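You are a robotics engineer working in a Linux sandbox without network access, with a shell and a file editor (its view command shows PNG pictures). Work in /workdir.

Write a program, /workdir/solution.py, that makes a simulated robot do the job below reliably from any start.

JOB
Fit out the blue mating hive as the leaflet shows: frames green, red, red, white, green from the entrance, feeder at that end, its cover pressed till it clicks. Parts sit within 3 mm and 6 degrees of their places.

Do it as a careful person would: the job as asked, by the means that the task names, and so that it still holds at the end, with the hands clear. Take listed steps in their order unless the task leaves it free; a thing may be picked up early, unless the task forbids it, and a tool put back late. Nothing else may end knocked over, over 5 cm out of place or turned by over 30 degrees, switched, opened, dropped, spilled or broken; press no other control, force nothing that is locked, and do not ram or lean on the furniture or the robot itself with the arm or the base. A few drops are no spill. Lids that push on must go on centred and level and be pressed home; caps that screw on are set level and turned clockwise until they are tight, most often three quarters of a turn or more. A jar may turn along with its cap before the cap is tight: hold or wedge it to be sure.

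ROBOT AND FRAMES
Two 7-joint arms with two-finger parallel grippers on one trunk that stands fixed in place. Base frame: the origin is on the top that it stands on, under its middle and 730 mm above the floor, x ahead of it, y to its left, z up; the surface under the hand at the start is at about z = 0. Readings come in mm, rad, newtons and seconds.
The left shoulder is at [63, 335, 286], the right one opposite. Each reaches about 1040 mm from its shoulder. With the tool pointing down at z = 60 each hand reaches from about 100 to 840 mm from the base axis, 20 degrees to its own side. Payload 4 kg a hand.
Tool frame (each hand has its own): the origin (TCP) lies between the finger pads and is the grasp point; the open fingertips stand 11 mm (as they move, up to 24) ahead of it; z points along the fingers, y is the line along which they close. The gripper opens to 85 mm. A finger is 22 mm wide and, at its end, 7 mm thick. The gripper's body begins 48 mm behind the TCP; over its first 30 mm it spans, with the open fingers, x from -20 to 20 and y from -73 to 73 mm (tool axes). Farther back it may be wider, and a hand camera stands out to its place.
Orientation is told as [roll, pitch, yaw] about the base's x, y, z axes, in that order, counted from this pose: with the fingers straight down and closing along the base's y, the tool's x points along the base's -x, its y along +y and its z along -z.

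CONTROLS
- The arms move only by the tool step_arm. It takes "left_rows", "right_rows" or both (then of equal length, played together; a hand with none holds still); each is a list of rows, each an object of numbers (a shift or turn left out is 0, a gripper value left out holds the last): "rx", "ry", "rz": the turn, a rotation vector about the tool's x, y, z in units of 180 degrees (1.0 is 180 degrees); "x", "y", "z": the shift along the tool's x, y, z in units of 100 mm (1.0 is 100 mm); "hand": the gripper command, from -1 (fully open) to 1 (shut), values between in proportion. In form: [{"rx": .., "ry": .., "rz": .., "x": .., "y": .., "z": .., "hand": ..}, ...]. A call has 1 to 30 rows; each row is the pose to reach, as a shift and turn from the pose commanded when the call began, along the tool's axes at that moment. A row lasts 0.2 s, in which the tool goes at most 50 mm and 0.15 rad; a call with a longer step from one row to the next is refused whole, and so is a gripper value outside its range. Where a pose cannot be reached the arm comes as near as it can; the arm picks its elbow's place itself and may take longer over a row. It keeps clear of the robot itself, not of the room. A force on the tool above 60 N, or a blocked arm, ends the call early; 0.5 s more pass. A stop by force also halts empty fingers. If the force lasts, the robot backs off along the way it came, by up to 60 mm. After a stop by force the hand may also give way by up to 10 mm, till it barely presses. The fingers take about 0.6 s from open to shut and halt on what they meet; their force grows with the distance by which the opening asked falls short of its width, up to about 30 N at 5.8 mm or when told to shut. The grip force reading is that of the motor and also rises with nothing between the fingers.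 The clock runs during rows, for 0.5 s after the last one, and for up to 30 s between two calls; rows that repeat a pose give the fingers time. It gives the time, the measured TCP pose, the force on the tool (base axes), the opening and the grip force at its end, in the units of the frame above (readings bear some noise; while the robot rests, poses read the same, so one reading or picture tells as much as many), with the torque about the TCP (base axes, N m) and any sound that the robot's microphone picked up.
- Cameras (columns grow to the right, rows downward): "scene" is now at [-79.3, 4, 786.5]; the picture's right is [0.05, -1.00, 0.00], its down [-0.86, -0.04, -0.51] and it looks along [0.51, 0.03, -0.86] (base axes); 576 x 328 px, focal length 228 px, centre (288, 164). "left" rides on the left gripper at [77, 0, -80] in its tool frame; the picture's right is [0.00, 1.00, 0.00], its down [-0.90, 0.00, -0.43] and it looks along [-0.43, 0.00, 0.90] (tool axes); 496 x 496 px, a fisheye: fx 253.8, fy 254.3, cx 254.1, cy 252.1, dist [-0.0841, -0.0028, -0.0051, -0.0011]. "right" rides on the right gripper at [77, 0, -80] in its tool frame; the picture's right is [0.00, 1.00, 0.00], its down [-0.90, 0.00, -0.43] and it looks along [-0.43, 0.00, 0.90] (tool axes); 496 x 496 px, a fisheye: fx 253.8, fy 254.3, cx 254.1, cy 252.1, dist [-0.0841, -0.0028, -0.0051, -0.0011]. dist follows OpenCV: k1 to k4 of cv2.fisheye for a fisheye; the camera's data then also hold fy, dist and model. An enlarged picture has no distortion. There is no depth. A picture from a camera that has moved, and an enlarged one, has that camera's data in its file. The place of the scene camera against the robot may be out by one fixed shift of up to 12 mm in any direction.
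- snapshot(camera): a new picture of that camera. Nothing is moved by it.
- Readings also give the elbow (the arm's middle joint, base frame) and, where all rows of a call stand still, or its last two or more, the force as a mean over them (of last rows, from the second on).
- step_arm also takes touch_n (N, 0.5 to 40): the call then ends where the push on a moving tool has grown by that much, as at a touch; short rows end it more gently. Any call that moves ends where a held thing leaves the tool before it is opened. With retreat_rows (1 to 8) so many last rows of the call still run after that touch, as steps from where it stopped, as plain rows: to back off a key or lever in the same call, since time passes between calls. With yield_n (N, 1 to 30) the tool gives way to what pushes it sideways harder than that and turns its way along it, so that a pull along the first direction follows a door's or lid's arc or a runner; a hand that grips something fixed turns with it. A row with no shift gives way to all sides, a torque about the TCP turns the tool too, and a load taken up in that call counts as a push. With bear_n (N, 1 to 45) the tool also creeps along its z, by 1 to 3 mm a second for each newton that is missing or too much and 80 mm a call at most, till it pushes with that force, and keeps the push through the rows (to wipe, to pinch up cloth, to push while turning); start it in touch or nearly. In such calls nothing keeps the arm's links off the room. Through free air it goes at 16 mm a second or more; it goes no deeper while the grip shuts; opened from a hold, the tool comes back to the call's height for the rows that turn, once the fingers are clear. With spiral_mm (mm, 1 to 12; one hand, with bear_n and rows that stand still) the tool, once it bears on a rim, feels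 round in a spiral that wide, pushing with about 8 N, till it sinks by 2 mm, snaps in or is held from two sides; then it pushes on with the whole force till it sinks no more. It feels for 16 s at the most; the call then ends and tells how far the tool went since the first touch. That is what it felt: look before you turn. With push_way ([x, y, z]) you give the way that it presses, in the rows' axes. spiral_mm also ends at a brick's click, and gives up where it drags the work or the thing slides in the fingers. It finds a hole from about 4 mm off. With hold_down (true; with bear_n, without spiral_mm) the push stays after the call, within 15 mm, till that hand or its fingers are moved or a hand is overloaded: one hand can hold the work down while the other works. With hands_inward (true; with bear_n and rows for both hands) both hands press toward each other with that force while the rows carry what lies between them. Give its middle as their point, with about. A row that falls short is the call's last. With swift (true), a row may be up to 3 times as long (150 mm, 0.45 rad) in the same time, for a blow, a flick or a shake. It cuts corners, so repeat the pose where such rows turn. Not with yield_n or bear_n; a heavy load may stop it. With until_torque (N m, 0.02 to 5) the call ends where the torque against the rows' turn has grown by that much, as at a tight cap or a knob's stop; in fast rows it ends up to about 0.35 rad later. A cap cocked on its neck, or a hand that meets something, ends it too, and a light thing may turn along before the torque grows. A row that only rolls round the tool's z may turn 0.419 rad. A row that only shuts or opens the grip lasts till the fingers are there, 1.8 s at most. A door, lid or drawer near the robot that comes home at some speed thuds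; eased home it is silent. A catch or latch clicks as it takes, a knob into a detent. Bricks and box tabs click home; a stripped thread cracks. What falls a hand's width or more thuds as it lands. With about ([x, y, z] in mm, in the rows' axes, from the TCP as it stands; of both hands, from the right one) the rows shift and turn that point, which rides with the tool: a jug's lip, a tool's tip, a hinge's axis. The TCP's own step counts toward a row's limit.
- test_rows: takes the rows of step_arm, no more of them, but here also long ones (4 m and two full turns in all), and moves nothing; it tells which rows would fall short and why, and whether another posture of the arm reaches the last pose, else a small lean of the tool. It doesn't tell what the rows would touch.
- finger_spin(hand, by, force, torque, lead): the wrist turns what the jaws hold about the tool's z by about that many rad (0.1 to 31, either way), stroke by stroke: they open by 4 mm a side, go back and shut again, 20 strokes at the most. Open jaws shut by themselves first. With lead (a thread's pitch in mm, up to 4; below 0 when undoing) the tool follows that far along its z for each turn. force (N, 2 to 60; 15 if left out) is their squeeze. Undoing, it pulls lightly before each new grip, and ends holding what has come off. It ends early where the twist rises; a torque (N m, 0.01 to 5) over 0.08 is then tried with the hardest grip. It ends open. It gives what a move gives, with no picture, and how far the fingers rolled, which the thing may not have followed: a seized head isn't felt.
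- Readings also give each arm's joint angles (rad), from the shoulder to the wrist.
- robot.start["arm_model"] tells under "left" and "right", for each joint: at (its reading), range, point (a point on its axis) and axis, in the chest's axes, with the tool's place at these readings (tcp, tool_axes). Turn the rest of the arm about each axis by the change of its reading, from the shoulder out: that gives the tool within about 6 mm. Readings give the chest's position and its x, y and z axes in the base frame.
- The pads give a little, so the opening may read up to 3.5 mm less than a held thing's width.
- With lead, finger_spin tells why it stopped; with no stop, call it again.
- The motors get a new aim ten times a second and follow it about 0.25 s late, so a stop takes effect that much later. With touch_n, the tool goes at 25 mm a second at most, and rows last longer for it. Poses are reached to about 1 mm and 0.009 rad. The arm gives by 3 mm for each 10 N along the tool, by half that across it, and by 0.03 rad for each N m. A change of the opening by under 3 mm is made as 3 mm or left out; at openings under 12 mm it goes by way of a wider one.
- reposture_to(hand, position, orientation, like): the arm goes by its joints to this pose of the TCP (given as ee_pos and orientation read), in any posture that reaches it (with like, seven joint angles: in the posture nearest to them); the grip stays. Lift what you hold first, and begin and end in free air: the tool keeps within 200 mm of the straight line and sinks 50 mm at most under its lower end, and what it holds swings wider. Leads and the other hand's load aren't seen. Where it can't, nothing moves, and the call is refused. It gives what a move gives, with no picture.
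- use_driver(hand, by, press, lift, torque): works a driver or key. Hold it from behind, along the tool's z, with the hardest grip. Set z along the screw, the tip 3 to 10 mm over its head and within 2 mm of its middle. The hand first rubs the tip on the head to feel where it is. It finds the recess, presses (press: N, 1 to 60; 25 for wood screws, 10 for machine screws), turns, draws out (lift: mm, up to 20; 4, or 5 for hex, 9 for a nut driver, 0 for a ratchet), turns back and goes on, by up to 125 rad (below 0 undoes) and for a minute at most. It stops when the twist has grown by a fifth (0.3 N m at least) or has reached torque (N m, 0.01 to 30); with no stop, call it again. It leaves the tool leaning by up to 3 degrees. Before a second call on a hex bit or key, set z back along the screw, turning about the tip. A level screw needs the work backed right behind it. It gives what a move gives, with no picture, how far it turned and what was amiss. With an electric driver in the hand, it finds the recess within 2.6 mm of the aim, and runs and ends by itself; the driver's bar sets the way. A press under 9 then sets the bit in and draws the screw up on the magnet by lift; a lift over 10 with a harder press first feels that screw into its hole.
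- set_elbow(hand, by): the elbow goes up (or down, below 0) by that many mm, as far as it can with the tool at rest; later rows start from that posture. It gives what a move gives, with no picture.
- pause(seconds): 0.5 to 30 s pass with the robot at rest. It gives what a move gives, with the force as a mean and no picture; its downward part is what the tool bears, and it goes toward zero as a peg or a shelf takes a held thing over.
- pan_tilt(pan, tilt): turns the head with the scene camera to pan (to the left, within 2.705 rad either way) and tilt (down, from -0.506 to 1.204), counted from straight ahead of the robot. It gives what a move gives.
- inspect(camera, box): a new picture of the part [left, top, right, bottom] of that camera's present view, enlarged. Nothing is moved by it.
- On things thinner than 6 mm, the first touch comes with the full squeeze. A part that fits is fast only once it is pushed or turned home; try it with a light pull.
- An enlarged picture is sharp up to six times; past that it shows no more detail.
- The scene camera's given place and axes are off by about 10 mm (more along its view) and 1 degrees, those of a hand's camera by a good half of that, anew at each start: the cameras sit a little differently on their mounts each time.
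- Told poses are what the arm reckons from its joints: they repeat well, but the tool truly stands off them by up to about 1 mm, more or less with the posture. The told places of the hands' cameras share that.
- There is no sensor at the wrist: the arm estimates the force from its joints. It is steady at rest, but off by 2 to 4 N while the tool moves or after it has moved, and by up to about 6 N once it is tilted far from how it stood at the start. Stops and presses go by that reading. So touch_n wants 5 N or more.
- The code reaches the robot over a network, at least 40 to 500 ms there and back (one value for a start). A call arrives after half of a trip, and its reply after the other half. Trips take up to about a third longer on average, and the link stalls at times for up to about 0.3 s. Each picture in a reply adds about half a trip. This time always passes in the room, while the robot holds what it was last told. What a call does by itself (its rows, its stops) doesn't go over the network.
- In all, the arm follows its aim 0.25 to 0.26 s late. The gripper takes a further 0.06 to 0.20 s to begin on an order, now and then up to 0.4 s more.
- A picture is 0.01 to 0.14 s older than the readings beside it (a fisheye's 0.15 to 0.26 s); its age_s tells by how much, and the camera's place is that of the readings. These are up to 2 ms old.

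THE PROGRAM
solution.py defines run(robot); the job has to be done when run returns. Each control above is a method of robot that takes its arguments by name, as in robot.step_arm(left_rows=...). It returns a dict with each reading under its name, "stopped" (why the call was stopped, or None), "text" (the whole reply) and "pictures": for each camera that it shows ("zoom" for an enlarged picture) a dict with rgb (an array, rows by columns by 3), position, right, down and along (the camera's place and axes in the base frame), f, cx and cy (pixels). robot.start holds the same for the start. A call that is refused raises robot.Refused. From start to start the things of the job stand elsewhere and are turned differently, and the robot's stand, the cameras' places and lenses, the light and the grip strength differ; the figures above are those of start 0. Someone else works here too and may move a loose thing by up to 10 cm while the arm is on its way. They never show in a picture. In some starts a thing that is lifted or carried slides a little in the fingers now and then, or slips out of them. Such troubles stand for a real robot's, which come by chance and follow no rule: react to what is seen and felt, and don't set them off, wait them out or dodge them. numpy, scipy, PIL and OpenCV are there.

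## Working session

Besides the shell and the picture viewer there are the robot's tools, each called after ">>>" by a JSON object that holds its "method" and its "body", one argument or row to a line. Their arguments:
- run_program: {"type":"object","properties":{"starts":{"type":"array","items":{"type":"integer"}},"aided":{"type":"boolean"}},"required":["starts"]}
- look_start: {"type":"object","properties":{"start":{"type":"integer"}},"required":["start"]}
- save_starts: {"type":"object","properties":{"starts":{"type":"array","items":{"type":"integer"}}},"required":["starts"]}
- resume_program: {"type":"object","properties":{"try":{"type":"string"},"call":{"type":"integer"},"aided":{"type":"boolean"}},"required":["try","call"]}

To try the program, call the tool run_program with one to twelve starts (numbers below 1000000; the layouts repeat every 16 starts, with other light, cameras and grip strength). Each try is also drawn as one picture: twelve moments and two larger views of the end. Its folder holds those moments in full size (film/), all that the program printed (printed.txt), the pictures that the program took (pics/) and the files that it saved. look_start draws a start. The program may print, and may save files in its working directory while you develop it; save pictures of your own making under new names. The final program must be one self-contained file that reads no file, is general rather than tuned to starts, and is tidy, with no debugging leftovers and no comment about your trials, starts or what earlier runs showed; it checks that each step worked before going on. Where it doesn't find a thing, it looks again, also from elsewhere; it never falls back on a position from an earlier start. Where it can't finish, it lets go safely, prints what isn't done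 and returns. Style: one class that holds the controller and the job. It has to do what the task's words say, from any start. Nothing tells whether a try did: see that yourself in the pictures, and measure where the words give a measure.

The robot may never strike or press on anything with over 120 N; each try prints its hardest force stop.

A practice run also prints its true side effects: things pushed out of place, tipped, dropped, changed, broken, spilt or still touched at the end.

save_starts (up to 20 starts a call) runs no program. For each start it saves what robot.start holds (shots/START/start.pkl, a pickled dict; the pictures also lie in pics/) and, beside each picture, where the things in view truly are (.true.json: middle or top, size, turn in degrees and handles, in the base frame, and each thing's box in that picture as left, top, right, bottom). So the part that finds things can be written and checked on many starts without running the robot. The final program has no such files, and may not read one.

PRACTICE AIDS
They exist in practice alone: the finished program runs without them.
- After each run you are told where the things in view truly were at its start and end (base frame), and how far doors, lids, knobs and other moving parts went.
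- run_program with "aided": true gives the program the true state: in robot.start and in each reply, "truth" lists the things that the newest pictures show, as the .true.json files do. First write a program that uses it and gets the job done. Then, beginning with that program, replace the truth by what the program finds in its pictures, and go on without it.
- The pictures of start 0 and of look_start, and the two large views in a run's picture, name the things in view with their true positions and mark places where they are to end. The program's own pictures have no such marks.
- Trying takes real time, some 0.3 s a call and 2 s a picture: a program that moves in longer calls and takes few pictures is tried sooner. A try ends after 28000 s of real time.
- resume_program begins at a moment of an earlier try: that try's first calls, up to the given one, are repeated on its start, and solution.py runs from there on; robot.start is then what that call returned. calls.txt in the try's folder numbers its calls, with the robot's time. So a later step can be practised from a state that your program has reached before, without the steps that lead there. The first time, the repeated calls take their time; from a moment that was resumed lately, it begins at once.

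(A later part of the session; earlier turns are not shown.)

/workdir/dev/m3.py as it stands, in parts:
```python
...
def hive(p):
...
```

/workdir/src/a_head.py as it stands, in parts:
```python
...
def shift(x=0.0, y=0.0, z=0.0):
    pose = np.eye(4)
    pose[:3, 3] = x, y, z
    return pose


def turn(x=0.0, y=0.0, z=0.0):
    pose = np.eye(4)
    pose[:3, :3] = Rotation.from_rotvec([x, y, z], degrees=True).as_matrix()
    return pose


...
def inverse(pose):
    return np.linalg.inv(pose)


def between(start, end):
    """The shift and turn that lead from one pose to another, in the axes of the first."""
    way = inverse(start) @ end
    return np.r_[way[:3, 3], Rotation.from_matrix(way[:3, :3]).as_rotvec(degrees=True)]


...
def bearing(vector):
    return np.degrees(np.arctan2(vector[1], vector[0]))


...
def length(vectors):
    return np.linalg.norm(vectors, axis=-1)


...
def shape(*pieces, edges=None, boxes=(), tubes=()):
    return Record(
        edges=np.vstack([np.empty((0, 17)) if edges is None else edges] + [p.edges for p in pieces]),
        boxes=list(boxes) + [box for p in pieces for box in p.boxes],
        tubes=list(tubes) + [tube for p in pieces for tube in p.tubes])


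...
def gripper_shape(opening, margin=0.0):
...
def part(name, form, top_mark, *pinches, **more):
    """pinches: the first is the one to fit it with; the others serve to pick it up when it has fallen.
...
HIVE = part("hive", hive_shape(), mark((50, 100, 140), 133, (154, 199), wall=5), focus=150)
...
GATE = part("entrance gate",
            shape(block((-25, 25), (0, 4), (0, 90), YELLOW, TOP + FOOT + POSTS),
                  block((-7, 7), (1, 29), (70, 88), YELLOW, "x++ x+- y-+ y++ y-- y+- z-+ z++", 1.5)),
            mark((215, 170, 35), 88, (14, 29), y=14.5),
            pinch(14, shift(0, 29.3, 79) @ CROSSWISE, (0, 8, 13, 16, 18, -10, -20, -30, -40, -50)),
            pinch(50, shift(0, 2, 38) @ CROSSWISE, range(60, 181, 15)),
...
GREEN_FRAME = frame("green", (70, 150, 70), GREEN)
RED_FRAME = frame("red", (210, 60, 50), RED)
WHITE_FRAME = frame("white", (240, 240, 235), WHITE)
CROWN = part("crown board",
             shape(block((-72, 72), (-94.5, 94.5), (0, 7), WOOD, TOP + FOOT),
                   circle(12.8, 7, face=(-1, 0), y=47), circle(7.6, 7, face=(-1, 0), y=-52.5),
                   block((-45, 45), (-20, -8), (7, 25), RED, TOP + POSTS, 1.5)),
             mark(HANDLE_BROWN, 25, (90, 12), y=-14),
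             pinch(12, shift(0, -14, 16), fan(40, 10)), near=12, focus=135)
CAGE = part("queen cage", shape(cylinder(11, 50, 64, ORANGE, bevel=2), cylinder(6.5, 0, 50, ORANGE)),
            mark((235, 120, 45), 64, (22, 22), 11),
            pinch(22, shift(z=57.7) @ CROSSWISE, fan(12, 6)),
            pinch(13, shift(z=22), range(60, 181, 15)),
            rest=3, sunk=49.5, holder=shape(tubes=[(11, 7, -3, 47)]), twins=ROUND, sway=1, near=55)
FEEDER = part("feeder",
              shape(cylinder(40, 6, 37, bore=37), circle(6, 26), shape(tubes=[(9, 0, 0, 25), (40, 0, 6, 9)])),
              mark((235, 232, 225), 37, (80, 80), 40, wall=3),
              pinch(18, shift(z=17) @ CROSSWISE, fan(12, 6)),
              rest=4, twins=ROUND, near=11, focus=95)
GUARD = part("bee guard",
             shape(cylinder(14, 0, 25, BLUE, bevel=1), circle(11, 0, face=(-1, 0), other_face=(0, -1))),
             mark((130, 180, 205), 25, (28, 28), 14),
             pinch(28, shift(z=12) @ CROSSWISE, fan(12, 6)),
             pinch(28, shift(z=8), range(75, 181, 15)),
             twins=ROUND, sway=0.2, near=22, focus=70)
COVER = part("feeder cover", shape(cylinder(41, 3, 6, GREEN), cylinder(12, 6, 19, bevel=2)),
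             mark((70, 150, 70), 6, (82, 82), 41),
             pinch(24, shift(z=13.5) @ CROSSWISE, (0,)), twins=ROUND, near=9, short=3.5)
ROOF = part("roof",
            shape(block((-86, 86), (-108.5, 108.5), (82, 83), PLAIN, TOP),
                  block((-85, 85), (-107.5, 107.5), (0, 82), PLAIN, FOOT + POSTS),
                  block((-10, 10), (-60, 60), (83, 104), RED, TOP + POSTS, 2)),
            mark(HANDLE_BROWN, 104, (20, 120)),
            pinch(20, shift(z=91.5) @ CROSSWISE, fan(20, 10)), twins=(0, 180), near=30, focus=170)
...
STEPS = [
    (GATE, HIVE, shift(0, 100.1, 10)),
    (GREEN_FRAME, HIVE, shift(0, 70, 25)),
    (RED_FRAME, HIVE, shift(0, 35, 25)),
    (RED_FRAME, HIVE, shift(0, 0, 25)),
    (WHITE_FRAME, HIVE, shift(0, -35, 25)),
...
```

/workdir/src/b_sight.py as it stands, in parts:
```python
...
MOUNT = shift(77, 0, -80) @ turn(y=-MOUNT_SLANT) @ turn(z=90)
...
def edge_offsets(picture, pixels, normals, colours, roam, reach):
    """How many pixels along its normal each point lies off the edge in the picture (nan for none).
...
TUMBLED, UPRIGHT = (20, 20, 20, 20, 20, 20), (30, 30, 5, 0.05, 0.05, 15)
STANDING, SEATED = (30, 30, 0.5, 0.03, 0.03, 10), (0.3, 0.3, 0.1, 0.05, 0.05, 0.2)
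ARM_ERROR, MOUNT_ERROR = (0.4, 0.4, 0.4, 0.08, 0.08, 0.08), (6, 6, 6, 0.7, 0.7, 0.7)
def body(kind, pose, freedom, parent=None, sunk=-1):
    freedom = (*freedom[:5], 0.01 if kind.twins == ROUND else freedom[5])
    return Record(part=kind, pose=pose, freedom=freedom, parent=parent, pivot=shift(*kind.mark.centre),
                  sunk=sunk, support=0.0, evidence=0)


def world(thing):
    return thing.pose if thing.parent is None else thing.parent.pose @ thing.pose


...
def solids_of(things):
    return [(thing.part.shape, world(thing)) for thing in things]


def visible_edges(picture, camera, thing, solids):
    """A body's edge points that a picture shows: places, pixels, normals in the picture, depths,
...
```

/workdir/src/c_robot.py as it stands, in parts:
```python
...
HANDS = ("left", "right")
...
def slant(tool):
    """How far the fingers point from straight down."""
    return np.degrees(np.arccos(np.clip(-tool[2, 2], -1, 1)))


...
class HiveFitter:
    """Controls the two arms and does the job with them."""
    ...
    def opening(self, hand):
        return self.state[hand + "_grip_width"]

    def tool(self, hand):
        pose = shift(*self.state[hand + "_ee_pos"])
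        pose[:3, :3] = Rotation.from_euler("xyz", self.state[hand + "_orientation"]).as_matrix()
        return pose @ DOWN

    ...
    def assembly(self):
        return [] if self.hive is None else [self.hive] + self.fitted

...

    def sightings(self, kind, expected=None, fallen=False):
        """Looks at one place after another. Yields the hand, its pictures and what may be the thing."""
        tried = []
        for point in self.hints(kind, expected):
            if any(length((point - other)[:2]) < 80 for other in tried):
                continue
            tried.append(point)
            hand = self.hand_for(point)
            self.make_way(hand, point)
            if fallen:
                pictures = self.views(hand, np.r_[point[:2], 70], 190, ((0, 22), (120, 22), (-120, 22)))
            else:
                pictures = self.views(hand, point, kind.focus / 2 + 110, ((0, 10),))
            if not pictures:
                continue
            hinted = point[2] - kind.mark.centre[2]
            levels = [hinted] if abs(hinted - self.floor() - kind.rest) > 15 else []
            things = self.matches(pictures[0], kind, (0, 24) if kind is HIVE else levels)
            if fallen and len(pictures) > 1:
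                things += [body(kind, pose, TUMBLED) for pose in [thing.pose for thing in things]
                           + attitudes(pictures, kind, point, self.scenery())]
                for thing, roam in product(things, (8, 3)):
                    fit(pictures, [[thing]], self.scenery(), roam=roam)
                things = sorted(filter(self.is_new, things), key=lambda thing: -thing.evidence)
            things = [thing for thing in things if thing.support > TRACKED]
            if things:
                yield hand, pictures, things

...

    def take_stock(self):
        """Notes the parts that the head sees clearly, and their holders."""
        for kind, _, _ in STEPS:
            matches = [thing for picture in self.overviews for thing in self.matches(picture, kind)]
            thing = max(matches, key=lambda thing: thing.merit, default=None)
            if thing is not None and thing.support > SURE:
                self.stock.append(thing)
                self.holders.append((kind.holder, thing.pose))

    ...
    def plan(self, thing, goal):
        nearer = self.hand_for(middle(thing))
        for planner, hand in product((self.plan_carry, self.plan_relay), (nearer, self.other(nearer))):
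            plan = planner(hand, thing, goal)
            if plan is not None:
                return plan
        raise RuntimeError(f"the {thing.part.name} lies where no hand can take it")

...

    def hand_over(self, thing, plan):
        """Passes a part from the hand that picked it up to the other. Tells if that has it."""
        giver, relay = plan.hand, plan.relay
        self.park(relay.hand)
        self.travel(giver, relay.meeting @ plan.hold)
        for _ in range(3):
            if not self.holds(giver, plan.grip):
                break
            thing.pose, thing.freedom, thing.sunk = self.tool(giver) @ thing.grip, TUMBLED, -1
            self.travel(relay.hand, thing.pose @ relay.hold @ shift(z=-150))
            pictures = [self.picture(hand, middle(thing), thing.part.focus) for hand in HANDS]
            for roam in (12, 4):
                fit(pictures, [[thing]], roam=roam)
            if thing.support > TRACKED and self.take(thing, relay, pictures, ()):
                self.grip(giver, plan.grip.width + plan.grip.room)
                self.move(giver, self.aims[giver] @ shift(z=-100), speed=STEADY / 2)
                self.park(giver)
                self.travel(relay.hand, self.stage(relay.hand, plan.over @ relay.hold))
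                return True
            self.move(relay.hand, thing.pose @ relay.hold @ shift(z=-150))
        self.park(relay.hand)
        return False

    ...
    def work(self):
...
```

```bash
cd /workdir && cat src/z_dev.py; cat dev/off.py; cat /tmp/ed.py; cat dev/log.sh; cat dev/anom.py; ls dev runs; nproc; free -g
```

```text
import pickle as _pickle, time as _time, functools as _ft
np.set_printoptions(precision=2, suppress=True, linewidth=200)
_D = Record(n=0, me=None, depth=0, pics={}, log=[])
import builtins as _b
_L = open("log.txt", "w")
def print(*a):
    _b.print(*a, file=_L, flush=True)
    if str(a[0]).startswith(("Stopped", "The hive")): _b.print(*a)
_B = shift(456, -39, 0) @ turn(z=-45)
def _t(): return "%6.1f" % _D.me.state["time_s"]
def _ab(T): return between(_B, T)
def _rel(a, b):
    w = inverse(a) @ b
    return np.r_[w[:3, 3], np.degrees([-w[1, 2], w[0, 2]]), bearing(w[:, 0])]
def _wrap(name, after):
    f = getattr(HiveFitter, name)
    @_ft.wraps(f)
    def g(self, *a, **k):
        _D.me = self
        r = f(self, *a, **k)
        after(self, r, *a, **k)
        return r
    setattr(HiveFitter, name, g)
def _call(self, r, control, **k):
    _D.n += 1
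    heard = [l for l in r["text"].splitlines() if l.startswith("heard")]
    if r.get("stopped") or heard or "spiral_mm" in k or "bear_n" in k:
        print(_t(), "   #%d" % _D.n, control, {a: b for a, b in k.items() if a in ("bear_n", "spiral_mm")}, (r.get("stopped") or "").replace("the force on the tool changed by as much as was asked", "TOUCH").split("; the commanded")[0][:150], heard)
_wrap("call", _call)
def _pic(self, r, camera, point, radius):
    _D.n += 1
    r.index = _D.n; r.camera = camera
    _pickle.dump({k: v for k, v in vars(r).items() if k not in ("tone", "mount", "grippers")} | dict(mount=r.mount.pose, hands=[(self.state[h + "_grip_width"], self.tool(h)) for h in HANDS]), open("p%03d.pkl" % _D.n, "wb"))
_wrap("picture", _pic)
_fit = fit
def fit(pictures, groups, screens=(), roam=10.0, mounts=()):
    def desc(t): return dict(name=t.part.name, pose=t.pose.copy(), pivot=t.pivot.copy(), freedom=t.freedom, child=t.parent is not None, sunk=t.sunk, world=world(t), support=t.support)
    before = [[desc(t) for t in g] for g in groups]
    _fit(pictures, groups, screens, roam, mounts)
    _D.log.append(dict(n=_D.n, pics=[p.index for p in pictures], before=before, after=[[desc(t) for t in g] for g in groups], screens=[desc(t) for t in screens], roam=roam))
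_wrap("recognise", lambda s, r, p, k: print(_t(), "recognise", k.name, "p%d" % p.index, "at", _ab(shift(*p.point))[:2], r and (round(r.support, 2), _ab(r.pose))))
_wrap("calibrate", lambda s, r: print(_t(), "calibrated", [round(f["after"][0][0]["support"], 2) for f in _D.log[-19::4] + _D.log[-2:]], s.hive and _ab(s.hive.pose), [between(MOUNT, s.mounts[h].pose) for h in HANDS]))
_wrap("plan", lambda s, r, h, t, g: print(_t(), "plan", h, r and ("tool yaw", round(bearing(-(t.pose @ r[0])[:, 0])), "lean", round(180 - tilt(t.pose @ r[0]), 1), "up", _ab(r[1])[:3])))
_wrap("pick", lambda s, r, h, t, *a: print(_t(), "pick #%d" % _D.n, r, round(t.support, 2), _ab(t.pose), s.state[h + "_grip_width"], s.state[h + "_grasp_force"]))
_wrap("lower", lambda s, r, h, d, *a: print(_t(), "  lower %.1f left %.1f" % (d, r), s.state[h + "_wrist_force"]))
_wrap("refind_hive", lambda s, r, p: print(_t(), "REFIND hive", _ab(s.hive.pose)))
def _watch(s, r, h, t, f):
    slide = between(inverse(t.pivot) @ inverse(t.grip) @ t.pivot @ inverse(t.pivot), np.eye(4))[:0] if False else (between(s.tool(h) @ t.grip @ t.pivot, t.pose @ t.pivot) if hasattr(t, "grip") else "")
    print(_t(), "  watch #%d" % _D.n, r, "sup %.2f %.2f" % (s.hive.support, t.support), "hive", _ab(s.hive.pose)[[0, 1, 2, 5]], "rel", _rel(s.hive.pose, world(t)), "slide", slide)
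_wrap("watch", _watch)
_wrap("insert", lambda s, r, h, t, *a: print(_t(), "insert #%d" % _D.n, r, _rel(s.hive.pose, s.tool(h) @ t.grip)))
_wrap("confirm", lambda s, r, h, t, *a: print(_t(), "CONFIRM #%d" % _D.n, t.part.name, r))
_wrap("put_back", lambda s, r, *a: print(_t(), "PUT BACK"))
def _move(s, r, h, *g, **k):
    if not r and "touch_n" not in k: print(_t(), "   MOVE SHORT", h, between(s.tool(h), g[-1]), s.state[h + "_joint angles"], s.state[h + "_wrist_force"])
_wrap("move", _move)
def _travel(s, r, h, g):
    e = between(s.tool(h), g)
    if length(e[:3]) > 21 or length(e[3:]) > 6 or abs(s.state[h + "_joint angles"][2]) > .6: print(_t(), "   TRAVEL", h, e, s.state[h + "_joint angles"])
_wrap("travel", _travel)
_fp = HiveFitter.fit_part
class _Drop(Exception): pass
def _ins(s, r, h, t, *a):
    if not r and not s.holds(h, t.part): _D.dropped = (h, s.tool(h) @ t.grip, t.part); raise _Drop()
_wrap("insert", _ins)
def _pk(s, r, h, t, *a):
    if not r and _D.left: _D.dropped = (h, s.tool(h) @ t.grip, t.part); raise _Drop()
_wrap("pick", _pk)
def _cl(s, r, c, **k):
    if "left the tool" in (r.get("stopped") or ""): _D.left = True
_wrap("call", _cl)
def _fit_part(s, kind, taker, seat):
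    _D.left = False
    try: _fp(s, kind, taker, seat)
    except _Drop:
        h, T, k = _D.dropped
        print(_t(), "NOTE dropped", k.name, _ab(T)[:3], "width", s.state[h + "_grip_width"])
        s.grip(h, OPEN)
        point = place(T) * (1, 1, 0) + (0, 0, 60)
        s.make_way(h, point)
        for aside, slant in ((0, 0), (0, 30), (110, 25), (-110, 25)):
            v = s.first_reachable(h, (view_pose(point, bearing(s.shoulder(h) - point) + aside, slant * f, 380) for f in (1, .6, .2)))
            if v is not None:
                s.travel(h, v); p = s.picture(h, point, 190); print(_t(), "NOTE look", p.index)
        if kind in (CROWN, FEEDER): raise RuntimeError("taker dropped")
HiveFitter.fit_part = _fit_part
def run(robot):
    t = _time.process_time()
    try:
        HiveFitter(robot).work()
    finally:
        _pickle.dump(_D.log, open("fits.pkl", "wb"))
        print("cpu", _time.process_time() - t, "calls", _D.n)
import pickle,glob,sys,time
exec(open('/workdir/src/a_head.py').read()+open('/workdir/src/b_sight.py').read())
from PIL import Image, ImageDraw
np.set_printoptions(precision=2,suppress=True,linewidth=170)
def mkmount(c): return Record(pose=shift(*(np.array([77,0,-79.7])+c[:3]))@turn(*c[3:])@shift(*-place(MOUNT))@MOUNT,pivot=np.eye(4),freedom=MOUNT_ERROR)
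M0={'right':mkmount(np.array([-1,-6.9,-5.33,-.24,-.12,0])),'left':mkmount(np.array([0,-2.7,3.88,.33,.37,-.48]))}
def toned(rgb): return cv2.GaussianBlur(np.sqrt(rgb.astype(np.float32)+10),(0,0),0.6)
def old(n,w=85,mounts=M0):
    s=pickle.load(open(glob.glob(f'/workdir/runs/00[5-8]_start0/{n}.pkl')[0],'rb'))
    T=camera_pose(s)@inverse(MOUNT); T[:3,3]=s['tool'][0]
    return Record(rgb=s['rgb'],tone=toned(s['rgb']),f=s['f'],centre=np.array([s['cx'],s['cy']]),pose=T,mount=mounts[s['hand']],grippers=[(gripper_shape(w),T)],grain=.22)
def Wp(a,b,z,yaw=0): return shift(456,-39,0)@turn(z=-45)@shift(a,b,z)@turn(z=yaw)
def abz(T): return between(Wp(0,0,0),T)
def draw(pic,things,screens=(),k=1):
    im=Image.fromarray(pic.rgb).resize((int(pic.rgb.shape[1]*k),int(pic.rgb.shape[0]*k)),Image.BICUBIC); D=ImageDraw.Draw(im); cam=pic.pose@pic.mount.pose
    solids=pic.grippers+[(t.part.shape,world(t)) for t in (*things,*screens)]
    for t in things:
        P,u,n,d,c,pl=visible_edges(pic,cam,t,solids)
        if not len(P): continue
        o=edge_offsets(pic,u,n,c,0,3)
        for a,b in zip(u*k,o):
            D.ellipse([a[0]-1.3,a[1]-1.3,a[0]+.7,a[1]+.7],fill=(0,255,0) if abs(b)<1.3 else (0,255,255) if abs(b)<3.1 else (255,0,255))
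    return im
def sheet(ims,cols,out='/tmp/m.png',size=None):
    if size: ims=[i.resize((size,int(size*i.size[1]/i.size[0])),Image.LANCZOS) for i in ims]
    w=max(i.size[0] for i in ims); h=max(i.size[1] for i in ims); S=Image.new('RGB',(w*cols,h*((len(ims)+cols-1)//cols)))
    for i,im in enumerate(ims): S.paste(im,((i%cols)*w,(i//cols)*h))
    S.save(out)

KINDS={k.name:k for k in (HIVE,GATE,GREEN_FRAME,RED_FRAME,WHITE_FRAME,CROWN,CAGE,FEEDER,GUARD,COVER,ROOF)}
def load(run,n,mounts=None):
    d=pickle.load(open(f'/workdir/runs/{run}/p{n:03d}.pkl','rb'))
    r=Record(**d); r.tone=toned(r.rgb); r.grippers=[(gripper_shape(w,1.5),T) for w,T in d['hands']]
    r.mount=mounts[d['camera']] if mounts else Record(pose=d['mount'],pivot=np.eye(4),freedom=MOUNT_ERROR)
    return r
def fits(run): return pickle.load(open(f'/workdir/runs/{run}/fits.pkl','rb'))
def revive(rec,which='before',mounts=None,run=None):
    hive=None
    def mk(d):
        t=body(KINDS[d['name']],d['pose'].copy(),d['freedom'],sunk=d['sunk']); t.pivot=d['pivot']; t.child=d['child']; t.support=d['support']; return t
    groups=[[mk(d) for d in g] for g in rec[which]]; screens=[mk(d) for d in rec['screens']]
    al=[t for g in groups for t in g]+screens
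    hive=next((t for t in al if t.part is HIVE),None)
    for t in al:
        if t.child: t.parent=hive
    return groups,screens,hive
def show(run,rec,k=1,which='after'):
    g,s,h=revive(rec,which)
    return [draw(load(run,n),[t for x in g for t in x],s,k) for n in rec['pics']]
A,B,C,D='/workdir/src/a_head.py','/workdir/src/b_sight.py','/workdir/src/c_robot.py','/workdir/src/z_dev.py'
def sub(path, old, new):
    s=open(path).read()
    assert s.count(old)==1, (s.count(old), old)
    open(path,'w').write(s.replace(old,new))
def method(name, new, path=C):
    import re
    s=open(path).read()
    m=re.search(r'^    def %s\(.*?(?=^    def |^    @|^    # |^\ndef )'%name, s, re.S|re.M)
    assert m, name
    open(path,'w').write(s[:m.start()]+(new.strip('\n')+'\n\n' if new else '')+s[m.end():])
def function(name, new, path):
    import re
    s=open(path).read()
    m=re.search(r'^def %s\(.*?(?=^\S|\Z)'%name, s, re.S|re.M)
    assert m, name
    open(path,'w').write(s[:m.start()]+(new.strip('\n')+'\n\n\n' if new else '')+s[m.end():])
#!/bin/sh
# usage: log.sh RUN [from] [to]
sed 's/np.float64//g; s/array//g; s/  */ /g; s/\[ /[/g; s/ \]/]/g' /workdir/runs/$1/log.txt | awk -v a=${2:-0} -v b=${3:-99999} '($1+0>=a && $1+0<=b) || $1+0==0' | cut -c1-200
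import sys,re,glob,os
def nums(s): return [float(x) for x in re.findall(r'-?\d+\.?\d*(?:e-?\d+)?',s)]
for R in sys.argv[1:]:
  for d in sorted(glob.glob(f'/workdir/runs/{R}*')):
    print('==',os.path.basename(d))
    f=d+'/log.txt' if os.path.exists(d+'/log.txt') else d+'/printed.txt'
    part='';n=0;nones=0
    for l in open(f):
        l=re.sub(r' +',' ',l.replace('np.float64','').replace('array','')).replace('[ ','[').replace(' ]',']').strip()
        show=False
        if 'recognise' in l:
            part=l.split('recognise ')[1].split(' p')[0]
            if l.endswith('None'): nones+=1
            else:
                s=nums(l.split('] (')[1])[0]
                show=nones>1 or s<.75
                if show: l+=' after %d misses'%nones
                nones=0
        elif 'watch' in l:
            sl=nums(l.split('slide')[1]); su=nums(l.split('sup')[1])[:2]
            show='False' in l or min(su)<.62 or (sl and (max(map(abs,sl[:3]))>2.5 or max(map(abs,sl[3:]))>2.5))
        elif any(k in l for k in ('False','left the tool','thud','PUT','REFIND','spiral','Stopped','Error','Traceback','TRAVEL','fitted out','NOTE','force')) : show=True
        elif 'MOVE SHORT' in l: show=max(map(abs,nums(l.split('[')[1])[:3]))>5
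        elif 'calibrated' in l: show=min(nums(l.split(']')[0])[1:6])<.7; l=l.split(']')[0]
        if show and not (part=='roof' and os.environ.get('NOROOF')):
            print(part[:6].ljust(6),l[:175])
dev:
anom.py
base.py
c1.py
c2.py
c3.py
c4.py
c5.py
c6.py
c7.py
c8.py
e1.py
geo.py
l1.py
log.sh
m1.py
m2.py
m3.py
m4.py
m5.py
m6.py
m7.py
meas.py
mont.py
off.py
tri.py

runs:
002_start1
003_start0
004_start0
005_start0
006_start0
007_start0
008_start0
009_start0
009_start13
009_start3
010_start0
011_start0
011_start13
011_start21
011_start22
011_start23
011_start3
012_start24
012_start25
012_start26
012_start27
012_start28
012_start29
012_start30
012_start31
012_start32
012_start33
012_start34
012_start35
013_start0
2
               total        used        free      shared  buff/cache   available
Mem:               3           0           3           0           0           3
Swap:              0           0           0
```

```bash
cd /workdir && cat > src/z_dev.py <<'EOF'


import pickle as _pickle, time as _time, functools as _ft
np.set_printoptions(precision=2, suppress=True, linewidth=200)
_D = Record(n=0, me=None, log=[], drops={}, step=0)
import builtins as _b
_L = open("log.txt", "w")
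def print(*a):
    _b.print(*a, file=_L, flush=True)
    if str(a[0]).startswith(("Stopped", "The hive")): _b.print(*a)
_B = shift(456, -39, 0) @ turn(z=-45)
def _t(): return "%6.1f" % _D.me.state["time_s"]
def _ab(T): return between(_B, T)
def _rel(a, b):
    w = inverse(a) @ b
    return np.r_[w[:3, 3], np.degrees([-w[1, 2], w[0, 2]]), bearing(w[:, 0])]
def _wrap(name, after):
    f = getattr(HiveFitter, name)
    @_ft.wraps(f)
    def g(self, *a, **k):
        _D.me = self
        t = _time.process_time()
        r = f(self, *a, **k)
        _D.cpu = _time.process_time() - t
        after(self, r, *a, **k)
        return r
    setattr(HiveFitter, name, g)
def _call(self, r, control, **k):
    _D.n += 1
    heard = [l for l in r["text"].splitlines() if l.startswith("heard")]
    if r.get("stopped") or heard or "spiral_mm" in k or "bear_n" in k:
        print(_t(), "   #%d" % _D.n, control, {a: b for a, b in k.items() if a in ("bear_n", "spiral_mm")}, (r.get("stopped") or "").replace("the force on the tool changed by as much as was asked", "TOUCH").split("; the commanded")[0][:150], heard)
_wrap("call", _call)
def _pic(self, r, camera, point, radius):
    _D.n += 1
    r.index = _D.n; r.camera = camera
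    _pickle.dump({k: v for k, v in vars(r).items() if k not in ("tone", "mount", "grippers")} | dict(mount=r.mount.pose, hands=[(self.state[h + "_grip_width"], self.tool(h)) for h in HANDS]), open("p%03d.pkl" % _D.n, "wb"))
_wrap("picture", _pic)
def _desc(t): return dict(name=t.part.name, pose=t.pose.copy(), pivot=t.pivot.copy(), freedom=t.freedom, child=t.parent is not None, sunk=t.sunk, world=world(t), support=t.support, evidence=t.evidence)
_NAMES = {id(k.shape): k.name for k in [HIVE] + [s[0] for s in STEPS]} | {id(s[0].holder): "holder " + s[0].name for s in STEPS}
_fit = fit
def fit(pictures, groups, screens=(), roam=10.0, mounts=()):
    before = [[_desc(t) for t in g] for g in groups]
    _fit(pictures, groups, screens, roam, mounts)
    _D.log.append(dict(n=_D.n, pics=[p.index for p in pictures], before=before, after=[[_desc(t) for t in g] for g in groups], screens=[(_NAMES[id(f)], T.copy()) for f, T in screens], roam=roam))
def _world(s): return dict(hive=s.hive and _desc(s.hive), fitted=[_desc(t) for t in s.fitted], stock=[_desc(t) for t in s.stock], holders=[(_NAMES[id(f)], T) for f, T in s.holders], mounts={k: m.pose for k, m in s.mounts.items()})
def _found(s, r, k, e, f):
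    print(_t(), "FOUND", k.name, "#%d" % _D.n, [p.index for p in r[1]], "fallen" * f, "sup %.2f ev %d" % (r[0].support, r[0].evidence), _ab(r[0].pose), "cpu %.0f" % _D.cpu)
    _pickle.dump(_world(s) | dict(thing=_desc(r[0]), pics=[p.index for p in r[1]]), open("w%03d.pkl" % _D.n, "wb"))
_wrap("find", _found)
_sightings = HiveFitter.sightings
def _sight(s, kind, expected=None, fallen=False):
    for h, ps, ts in _sightings(s, kind, expected, fallen):
        print(_t(), " sighting", kind.name, h, [p.index for p in ps], "at", _ab(shift(*ps[0].point))[:2], [(round(t.support, 2), int(t.evidence)) for t in ts[:3]], _ab(ts[0].pose))
        yield h, ps, ts
HiveFitter.sightings = _sight
_wrap("views", lambda s, r, h, p, radius, wishes, *a: print(_t(), "  views", h, _ab(shift(*p))[:3], [q.index for q in r], "MISSING" * (len(r) < len(wishes))))
_wrap("survey", lambda s, r: print(_t(), "survey", [p.index for p in s.overviews]))
_wrap("align", lambda s, r, ps, *a: print(_t(), " align", ps[0].camera, "%.2f" % r.support, _ab(r.pose), between(MOUNT if ps[0].camera != "scene" else np.eye(4), ps[0].mount.pose), "cpu %.0f" % _D.cpu))
_wrap("calibrate", lambda s, r: print(_t(), "calibrated", _ab(s.hive.pose), [between(MOUNT, s.mounts[h].pose) for h in HANDS]))
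_wrap("take_stock", lambda s, r: print(_t(), "stock", [(t.part.name, round(t.support, 2), *_ab(t.pose)[:3].round(0).tolist()) for t in s.stock], "cpu %.0f" % _D.cpu))
def _plan(s, r, t, g):
    T = t.pose @ r.hold
    print(_t(), "plan", r.hand, "RELAY" * (r.relay is not None), "pinch", [g is r.grip for g in t.part.pinches].index(True), "tool yaw", round(bearing(-T[:, 0])), "slant", round(slant(T), 1), "up", _ab(r.up)[:3], "over", _ab(r.over), "cpu %.0f" % _D.cpu)
_wrap("plan", _plan)
_wrap("take", lambda s, r, t, p, *a: print(_t(), "take #%d" % _D.n, r, "%.2f" % t.support, _ab(t.pose), s.opening(p.hand), s.state[p.hand + "_grasp_force"]))
_wrap("hand_over", lambda s, r, t, p: print(_t(), "HAND OVER #%d" % _D.n, r))
_wrap("feel", lambda s, r, h, g, *a: r > 3 and print(_t(), "  feel left %.1f" % r, s.state[h + "_wrist_force"]))
_wrap("refind_hive", lambda s, r, p: print(_t(), "REFIND hive", _ab(s.hive.pose)))
def _watch(s, r, h, t, f):
    slide = between(s.tool(h) @ t.grip @ t.pivot, t.pose @ t.pivot) if hasattr(t, "grip") else ""
    print(_t(), "  watch #%d" % _D.n, r, "sup %.2f %.2f" % (s.hive.support, t.support), "hive", _ab(s.hive.pose)[[0, 1, 2, 5]], "rel", _rel(s.hive.pose, world(t)), "slide", slide)
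_wrap("watch", _watch)
_wrap("insert", lambda s, r, h, t, *a: print(_t(), "insert #%d" % _D.n, r, _rel(s.hive.pose, s.tool(h) @ t.grip)))
_wrap("confirm", lambda s, r, h, t, *a: print(_t(), "CONFIRM #%d" % _D.n, t.part.name, r))
_wrap("put_back", lambda s, r, *a: print(_t(), "PUT BACK"))
def _move(s, r, h, *g, **k):
    if not r and "touch_n" not in k: print(_t(), "   MOVE SHORT", h, between(s.tool(h), g[-1]), s.state[h + "_joint angles"], s.state[h + "_wrist_force"])
_wrap("move", _move)
def _travel(s, r, h, g):
    e = between(s.tool(h), g)
    if length(e[:3]) > 21 or length(e[3:]) > 6 or abs(s.state[h + "_joint angles"][2]) > .6: print(_t(), "   TRAVEL", h, e, s.state[h + "_joint angles"])
_wrap("travel", _travel)
#EXTRA
def run(robot):
    t = _time.process_time()
    try:
        HiveFitter(robot).work()
    except Exception:
        import traceback; print(traceback.format_exc()); raise
    finally:
        _pickle.dump(_D.log, open("fits.pkl", "wb"))
        print("cpu", _time.process_time() - t, "calls", _D.n)
EOF
cat > build.sh <<'EOF'
#!/bin/sh
cd /workdir
if [ "$1" = clean ]; then cat src/a_head.py src/b_sight.py src/c_robot.py > solution.py; else cat src/a_head.py src/b_sight.py src/c_robot.py src/z_dev.py $1 > solution.py; fi
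python3 -c "import ast;ast.parse(open('/workdir/solution.py').read())" && wc -l solution.py
EOF
ls shots | head -30; ls runs/012_start30 | head -20; df -h /workdir | tail -1; cat runs/012_start24/calls.txt | head -20
```

```text
0
1
10
11
12
13
14
15
2
3
4
5
6
7
8
9
calls.txt
film
film.png
fits.pkl
log.txt
p005.pkl
p006.pkl
p007.pkl
p008.pkl
p009.pkl
p010.pkl
p012.pkl
p014.pkl
p016.pkl
p018.pkl
p020.pkl
p022.pkl
p025.pkl
p027.pkl
p029.pkl
/dev/vda        252G  5.0G   77G   7% /
1 0.9 s step_arm
2 2.0 s step_arm
3 9.6 s reposture_to
4 17.0 s reposture_to
5 17.4 s inspect
6 17.9 s inspect
7 18.6 s inspect
8 19.2 s inspect
9 19.8 s inspect
10 20.3 s inspect
11 26.8 s reposture_to
12 27.2 s inspect
13 34.3 s reposture_to
14 34.7 s inspect
15 37.7 s reposture_to
16 38.0 s inspect
17 42.9 s reposture_to
18 43.2 s inspect
19 48.6 s reposture_to
20 49.1 s inspect
```

```bash
cd /workdir && cat build.sh && wc -l src/* && tail -12 src/z_dev.py && ls shots/0 shots/0/pics && sed 's/  */ /g' runs/012_start24/log.txt | grep -E "recognise|plan|calib" | cut -c1-170 | head -40
```

```text
#!/bin/sh
cd /workdir
if [ "$1" = clean ]; then cat src/a_head.py src/b_sight.py src/c_robot.py > solution.py; else cat src/a_head.py src/b_sight.py src/c_robot.py src/z_dev.py $1 > solution.py; fi
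python3 -c "import ast;ast.parse(open('/workdir/solution.py').read())" && wc -l solution.py
  338 src/a_head.py
  249 src/b_sight.py
  794 src/c_robot.py
   93 src/z_dev.py
 1474 total
    if length(e[:3]) > 21 or length(e[3:]) > 6 or abs(s.state[h + "_joint angles"][2]) > .6: print(_t(), "   TRAVEL", h, e, s.state[h + "_joint angles"])
_wrap("travel", _travel)
#EXTRA
def run(robot):
    t = _time.process_time()
    try:
        HiveFitter(robot).work()
    except Exception:
        import traceback; print(traceback.format_exc()); raise
    finally:
        _pickle.dump(_D.log, open("fits.pkl", "wb"))
        print("cpu", _time.process_time() - t, "calls", _D.n)
shots/0:
pics
start.pkl

shots/0/pics:
000_left.json
000_left.png
000_left.true.json
000_right.json
000_right.png
000_right.true.json
000_scene.json
000_scene.png
000_scene.true.json
 26.8 recognise hive p12 at [ 38.77 -64.26] (np.float64(0.81), array([ 30.74, -40.61, 16.14, -0.01, 0. , 179.84]))
 82.3 calibrated [np.float64(0.81), np.float64(0.81), np.float64(0.81), np.float64(0.8), np.float64(0.8), np.float64(0.87), np.float64(0.87)] [ 30.25 -40.22 10.94 -0.03 -
 98.1 recognise entrance gate p36 at [407.48 129.13] (np.float64(0.98), array([396.02, 104.25, 6.46, -0.01, -0. , 1.08]))
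 98.1 plan right ('tool yaw', -134, 'lean', np.float64(16.0), 'up', array([351.34, 98.85, 169.03]))
 170.0 recognise green frame p78 at [233.02 -39.85] (np.float64(0.9), array([ 240.51, -65.22, 19.33, 0. , 0. , -179.51]))
 170.0 plan right ('tool yaw', 135, 'lean', np.float64(0.0), 'up', array([240.51, -65.22, 168.62]))
 224.9 recognise red frame p110 at [ 232.16 -109.64] (np.float64(0.98), array([ 240.13, -100.61, 18.43, 0. , 0. , 179.94]))
 224.9 plan right ('tool yaw', 135, 'lean', np.float64(0.0), 'up', array([ 240.13, -100.61, 169.09]))
 279.9 recognise red frame p142 at [ 232.22 -109.61] (np.float64(0.97), array([ 238.83, 39.63, 16.35, -0. , 0. , -179.43]))
 279.9 plan right ('tool yaw', 136, 'lean', np.float64(0.0), 'up', array([238.83, 39.63, 169.32]))
 339.6 recognise white frame p178 at [232.3 -5.65] (np.float64(0.94), array([ 240.43, 4.22, 18.15, -0. , -0.01, -179.51]))
 339.6 plan right ('tool yaw', 135, 'lean', np.float64(0.0), 'up', array([240.43, 4.22, 169.44]))
 399.0 recognise green frame p214 at [232.98 -39.88] (np.float64(0.99), array([240.11, -30.51, 17.54, 0. , 0.01, 179.94]))
 399.0 plan right ('tool yaw', 135, 'lean', np.float64(0.0), 'up', array([240.11, -30.51, 169.61]))
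 461.8 recognise crown board p247 at [-164.58 -73.29] (np.float64(0.99), array([-166.02, -50.51, 10.68, -0.01, 0.01, 0.47]))
 461.8 plan left ('tool yaw', 135, 'lean', np.float64(0.0), 'up', array([-166.02, -50.51, 169.74]))
 516.3 recognise queen cage p280 at [380.21 6.37] (np.float64(0.8), array([395.34, 19.18, 13.73, -0. , -0. , 13.64]))
 516.3 plan right ('tool yaw', -121, 'lean', np.float64(6.0), 'up', array([395.34, 19.18, 185.17]))
 570.9 recognise feeder p312 at [392.7 -97.28] (np.float64(0.95), array([395.3 , -91.28, 15.44, -0. , 0. , 5.19]))
 570.9 plan right ('tool yaw', -130, 'lean', np.float64(0.0), 'up', array([395.3 , -91.28, 184.27]))
 629.3 recognise bee guard p345 at [-106.35 111.84] (np.float64(0.94), array([-110.6 , 114.14, 10.07, -0. , 0. , 21.96]))
 629.3 plan left ('tool yaw', 67, 'lean', np.float64(0.0), 'up', array([-110.6 , 114.14, 198.64]))
 681.7 recognise feeder cover p377 at [-205.19 105.68] (np.float64(0.99), array([-205.66, 114.4 , 10.82, -0. , -0. , 2.53]))
 681.7 plan left ('tool yaw', -132, 'lean', np.float64(0.0), 'up', array([-205.66, 114.4 , 199.18]))
 745.7 recognise roof p411 at [-366.57 -52.59] (np.float64(0.93), array([-364.7 , -40.59, 10.77, 0.03, -0.01, -179.39]))
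 745.7 plan right ('tool yaw', -134, 'lean', np.float64(0.0), 'up', array([-364.7 , -40.59, 215.71]))
```

```bash
cd /workdir && cat > dev/off.py <<'EOF'
import pickle,glob,sys,time
exec(open('/workdir/src/a_head.py').read()+open('/workdir/src/b_sight.py').read()+open('/workdir/src/c_robot.py').read())
from PIL import Image, ImageDraw
np.set_printoptions(precision=2,suppress=True,linewidth=170)
def toned(rgb): return cv2.GaussianBlur(np.sqrt(rgb.astype(np.float32)+10),(0,0),0.6)
def Wp(a,b,z,yaw=0): return shift(456,-39,0)@turn(z=-45)@shift(a,b,z)@turn(z=yaw)
def abz(T): return between(Wp(0,0,0),T)
def draw(pic,things,screens=(),k=1):
    im=Image.fromarray(pic.rgb).resize((int(pic.rgb.shape[1]*k),int(pic.rgb.shape[0]*k)),Image.BICUBIC); D=ImageDraw.Draw(im); cam=pic.pose@pic.mount.pose
    solids=pic.grippers+solids_of(things)+list(screens)
    for t in things:
        P,u,n,d,c,pl=visible_edges(pic,cam,t,solids)
        if not len(P): continue
        o=edge_offsets(pic,u,n,c,0,3)
        for a,b in zip(u*k,o):
            D.ellipse([a[0]-1.3,a[1]-1.3,a[0]+.7,a[1]+.7],fill=(0,255,0) if abs(b)<1.3 else (0,255,255) if abs(b)<3.1 else (255,0,255))
    return im
def sheet(ims,cols,out='/tmp/m.png',size=None):
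    if size: ims=[i.resize((size,int(size*i.size[1]/i.size[0])),Image.LANCZOS) for i in ims]
    w=max(i.size[0] for i in ims); h=max(i.size[1] for i in ims); S=Image.new('RGB',(w*cols,h*((len(ims)+cols-1)//cols)))
    for i,im in enumerate(ims): S.paste(im,((i%cols)*w,(i//cols)*h))
    S.save(out)
KINDS={k.name:k for k in (HIVE,GATE,GREEN_FRAME,RED_FRAME,WHITE_FRAME,CROWN,CAGE,FEEDER,GUARD,COVER,ROOF)}
def form(name): return KINDS[name[7:]].holder if name.startswith('holder ') else KINDS[name].shape
def load(run,n,mounts=None):
    d=pickle.load(open(f'/workdir/runs/{run}/p{n:03d}.pkl','rb'))
    r=Record(**d); r.tone=toned(r.rgb); r.grippers=[(gripper_shape(w,1.5),T) for w,T in d['hands']]
    r.mount=mounts[d['camera']] if mounts else Record(pose=d['mount'],pivot=np.eye(4),freedom=MOUNT_ERROR)
    return r
def fits(run): return pickle.load(open(f'/workdir/runs/{run}/fits.pkl','rb'))
def mk(d,hive=None):
    t=body(KINDS[d['name']],d['pose'].copy(),d['freedom'],sunk=d['sunk']); t.pivot=d['pivot']; t.child=d['child']; t.support=d['support']
    if t.child: t.parent=hive
    return t
def revive(rec,which='before'):
    groups=[[mk(d) for d in g] for g in rec[which]]
    screens=[(form(n),T) if isinstance(n,str) else None for n,T in rec['screens']] if rec['screens'] and not isinstance(rec['screens'][0],dict) else [(form(d['name']),d['world']) for d in rec['screens']]
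    al=[t for g in groups for t in g]
    hive=next((t for t in al if t.part is HIVE),None)
    for t in al:
        if t.child: t.parent=hive
    return groups,screens,hive
def show(run,rec,k=1,which='after'):
    g,s,h=revive(rec,which)
    return [draw(load(run,n),[t for x in g for t in x],s,k) for n in rec['pics']]
def fitter(run=None,n=None):
    s=HiveFitter(Record(start=pickle.load(open('/workdir/shots/0/start.pkl','rb'))))
    if run:
        w=pickle.load(open(f'/workdir/runs/{run}/w{n:03d}.pkl','rb'))
        s.hive=mk(w['hive']); s.fitted=[mk(d,s.hive) for d in w['fitted']]; s.stock=[mk(d) for d in w['stock']]
        s.holders=[(form(a),T) for a,T in w['holders']]
        for k,p in w['mounts'].items(): s.mounts[k].pose=p
        s.thing=mk(w['thing']); s.pics=[load(run,i) for i in w['pics']]
    return s
NOMINAL=[Wp(395.25,104,6.5),Wp(240,-65,19),Wp(240,-100,19),Wp(240,40,19),Wp(240,5,19),Wp(240,-30,19),Wp(-164.75,-50.1,12),Wp(395.25,19.8,15),Wp(395,-90.3,16),Wp(-109.7,115,12),Wp(-204.6,115.1,12),Wp(-365,-40.2,12)]
def scene(step,s=None):
    s=s or fitter(); s.hive=body(HIVE,Wp(30.1,-40.15,12,180),STANDING); s.fitted=[]
    for k,t,seat in STEPS[:step]:
        tk=next(x for x in s.assembly() if x.part is t)
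        s.fitted.append(body(k,inverse(s.hive.pose)@world(tk)@seat,SEATED,s.hive))
    s.stock=[body(k,T,UPRIGHT,sunk=k.sunk) for (k,_,_),T in list(zip(STEPS,NOMINAL))[step+1:]]
    s.holders=[(k.holder,T) for (k,_,_),T in zip(STEPS,NOMINAL)]
    k,t,seat=STEPS[step]
    return s,k,world(next(x for x in s.assembly() if x.part is t))@seat
def tell(r,t):
    T=t.pose@r.hold
    return (r.hand,"RELAY"*(r.relay is not None),'pinch',[g is r.grip for g in t.part.pinches].index(True),'yaw',round(bearing(-T[:,0])),'slant',round(slant(T),1),'up',abz(r.up)[:3],'over',abz(r.over))
EOF
cat > dev/p1.py <<'EOF'
exec(open('/workdir/dev/off.py').read())
for i in range(12):
    s,k,goal=scene(i); t=body(k,NOMINAL[i],UPRIGHT,sunk=k.sunk); t0=time.time()
    try: print(k.name,*tell(s.plan(t,goal),t),'%.1fs'%(time.time()-t0))
    except RuntimeError as e: print(e,'%.1fs'%(time.time()-t0))
EOF
python3 dev/p1.py
```

```text
entrance gate right  pinch 0 yaw 45 slant 13.0 up [320.44  53.96 169.  ] over [  30.1  -148.25  169.      0.      0.    180.  ] 0.4s
green frame right  pinch 0 yaw -45 slant 0.0 up [240. -65. 162.] over [  30.1  -110.15  162.      0.      0.     -0.  ] 0.1s
red frame right  pinch 0 yaw -45 slant 0.0 up [ 240. -100.  162.] over [ 30.1  -75.15 162.     0.     0.    -0.  ] 0.1s
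red frame right  pinch 0 yaw -45 slant 0.0 up [240.  40. 162.] over [ 30.1  -40.15 162.     0.     0.    -0.  ] 0.1s
white frame right  pinch 0 yaw -45 slant 0.0 up [240.   5. 162.] over [ 30.1   -5.15 162.     0.     0.    -0.  ] 0.1s
green frame right  pinch 0 yaw -45 slant 0.0 up [240. -30. 162.] over [ 30.1   29.85 162.     0.     0.    -0.  ] 0.1s
crown board right  pinch 0 yaw 135 slant 0.0 up [-164.75  -50.1   162.  ] over [ 30.1  -40.15 162.     0.     0.   180.  ] 0.3s
queen cage right  pinch 0 yaw -135 slant 0.0 up [350.26  18.88 162.  ] over [ 30.1   12.35 162.     0.     0.    -0.  ] 0.1s
feeder right  pinch 0 yaw -135 slant 0.0 up [395.  -90.3 162. ] over [ 30.1  -87.15 162.     0.     0.    -0.  ] 0.1s
bee guard left  pinch 0 yaw -135 slant 0.0 up [-109.7  115.   192. ] over [ 30.1  -87.15 192.     0.     0.    -0.  ] 0.1s
feeder cover left  pinch 0 yaw -135 slant 0.0 up [-204.6  115.1  195. ] over [ 30.1  -87.15 195.     0.     0.    -0.  ] 0.1s
roof right  pinch 0 yaw -135 slant 0.0 up [-365.   -40.2  212. ] over [ 30.1  -40.15 212.     0.     0.    -0.  ] 0.1s
```

```bash
cd /workdir && sed -i 's/Wp(30.1,-40.15,12,180)/Wp(30.1,-40.15,12,0)/' dev/off.py && python3 dev/p1.py
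```

```text
entrance gate right  pinch 0 yaw -135 slant 13.0 up [350.57  98.61  79.  ] over [30.1  67.95 79.    0.    0.    0.  ] 0.3s
green frame right  pinch 0 yaw -45 slant 0.0 up [240. -65. 162.] over [ 30.1   29.85 162.     0.     0.     0.  ] 0.1s
red frame right  pinch 0 yaw -45 slant 0.0 up [ 240. -100.  162.] over [ 30.1   -5.15 162.     0.     0.     0.  ] 0.1s
red frame right  pinch 0 yaw -45 slant 0.0 up [240.  40. 162.] over [ 30.1  -40.15 162.     0.     0.     0.  ] 0.1s
white frame right  pinch 0 yaw -45 slant 0.0 up [240.   5. 162.] over [ 30.1  -75.15 162.     0.     0.     0.  ] 0.1s
green frame right  pinch 0 yaw -45 slant 0.0 up [240. -30. 162.] over [  30.1  -110.15  162.      0.      0.      0.  ] 0.1s
crown board left  pinch 0 yaw 135 slant 0.0 up [-164.75  -50.1   162.  ] over [ 30.1  -40.15 162.     0.     0.     0.  ] 0.1s
queen cage right  pinch 0 yaw -135 slant 0.0 up [352.24   6.56 162.  ] over [ 30.1  -92.65 162.     0.     0.     0.  ] 0.1s
feeder right  pinch 0 yaw -135 slant 0.0 up [395.  -90.3 182. ] over [ 30.1    6.85 182.     0.     0.     0.  ] 0.1s
bee guard left  pinch 0 yaw -135 slant 0.0 up [-109.7  115.   192. ] over [ 30.1    6.85 192.     0.     0.     0.  ] 0.1s
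feeder cover left  pinch 0 yaw -135 slant 0.0 up [-204.6  115.1  195. ] over [ 30.1    6.85 195.     0.     0.     0.  ] 0.1s
roof right  pinch 0 yaw -135 slant 0.0 up [-365.   -40.2  212. ] over [ 30.1  -40.15 212.     0.     0.     0.  ] 0.1s
```

```bash
cd /workdir && ./build.sh
```

```text
1474 solution.py
```

>>> {"method": "run_program", "body": {
  "starts": [24,32]
}}

```text
start 24: the program ran to its end; ended at 191 s after 40 calls; force stops 0; side effects: none; picture: runs/014_start24/film.png
truly, at the start (base frame, mm): entrance gate middle [819.0, -234.0, 57.0], turned 135.0 degrees; foundation frame middle [580.0, -254.0, 69.0], turned 135.0 degrees; brood frame middle [654.0, -180.0, 69.0], turned 135.0 degrees; brood frame middle [555.0, -279.0, 69.0], turned 135.0 degrees; honey store frame middle [629.0, -205.0, 69.0], turned 135.0 degrees; foundation frame middle [605.0, -230.0, 69.0], turned 135.0 degrees; crown board middle [304.0, 43.0, 25.0], turned 135.0 degrees; queen cage middle [750.0, -304.0, 47.0], turned 135.0 degrees; syrup feeder middle [672.0, -382.0, 35.0], turned 135.0 degrees; bee guard middle [460.0, 120.0, 25.0], turned 135.0 degrees; hive roof middle [170.0, 191.0, 64.0], turned 135.0 degrees; feeder cover middle [392.0, 188.0, 22.0], turned 135.0 degrees; mating hive middle [460.0, -77.0, 79.0], turned 135.0 degrees; hive board middle [456.0, -39.0, 60.0], turned 135.0 degrees
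truly, at the end (base frame, mm): entrance gate middle [819.0, -234.0, 57.0], turned 135.0 degrees; foundation frame middle [580.0, -254.0, 69.0], turned 135.0 degrees; brood frame middle [654.0, -180.0, 69.0], turned 135.0 degrees; brood frame middle [555.0, -279.0, 69.0], turned 135.0 degrees; honey store frame middle [629.0, -205.0, 69.0], turned 135.0 degrees; foundation frame middle [605.0, -230.0, 69.0], turned 135.0 degrees; crown board middle [304.0, 43.0, 25.0], turned 135.0 degrees; queen cage middle [750.0, -304.0, 47.0], turned 135.0 degrees; syrup feeder middle [672.0, -382.0, 35.0], turned 135.0 degrees; bee guard middle [460.0, 120.0, 25.0], turned 135.0 degrees; hive roof middle [170.0, 191.0, 64.0], turned 135.0 degrees; feeder cover middle [392.0, 188.0, 22.0], turned 135.0 degrees; hive leaflet middle [436.0, -523.0, 133.0], turned 137.0 degrees
Stopped, as the entrance gate lies where no hand can take it. Not fitted: entrance gate, green frame, red frame, red frame, white frame, green frame, crown board, queen cage, feeder, bee guard, feeder cover, roof.

start 32: the program ran to its end; ended at 166 s after 42 calls; force stops 0; side effects: none; picture: runs/014_start32/film.png
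truly, at the start (base frame, mm): entrance gate middle [819.0, -234.0, 57.0], turned 135.0 degrees; foundation frame middle [580.0, -254.0, 69.0], turned 135.0 degrees; brood frame middle [654.0, -180.0, 69.0], turned 135.0 degrees; brood frame middle [555.0, -279.0, 69.0], turned 135.0 degrees; honey store frame middle [629.0, -205.0, 69.0], turned 135.0 degrees; foundation frame middle [605.0, -230.0, 69.0], turned 135.0 degrees; crown board middle [304.0, 43.0, 25.0], turned 135.0 degrees; queen cage middle [750.0, -304.0, 47.0], turned 135.0 degrees; syrup feeder middle [672.0, -382.0, 35.0], turned 135.0 degrees; bee guard middle [460.0, 120.0, 25.0], turned 135.0 degrees; hive roof middle [170.0, 191.0, 64.0], turned 135.0 degrees; feeder cover middle [392.0, 188.0, 22.0], turned 135.0 degrees; mating hive middle [460.0, -77.0, 79.0], turned 135.0 degrees; hive board middle [456.0, -39.0, 60.0], turned 135.0 degrees; hive leaflet middle [382.0, -475.0, 133.0], turned 144.0 degrees
truly, at the end (base frame, mm): entrance gate middle [819.0, -234.0, 57.0], turned 135.0 degrees; foundation frame middle [580.0, -254.0, 69.0], turned 135.0 degrees; brood frame middle [654.0, -180.0, 69.0], turned 135.0 degrees; brood frame middle [555.0, -279.0, 69.0], turned 135.0 degrees; honey store frame middle [629.0, -205.0, 69.0], turned 135.0 degrees; foundation frame middle [605.0, -230.0, 69.0], turned 135.0 degrees; crown board middle [304.0, 43.0, 25.0], turned 135.0 degrees; queen cage middle [750.0, -304.0, 47.0], turned 135.0 degrees; syrup feeder middle [672.0, -382.0, 35.0], turned 135.0 degrees; bee guard middle [460.0, 120.0, 25.0], turned 135.0 degrees; hive roof middle [170.0, 191.0, 64.0], turned 135.0 degrees; feeder cover middle [392.0, 188.0, 22.0], turned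 135.0 degrees; hive leaflet middle [382.0, -475.0, 133.0], turned 144.0 degrees
Stopped, as the entrance gate lies where no hand can take it. Not fitted: entrance gate, green frame, red frame, red frame, white frame, green frame, crown board, queen cage, feeder, bee guard, feeder cover, roof.
```

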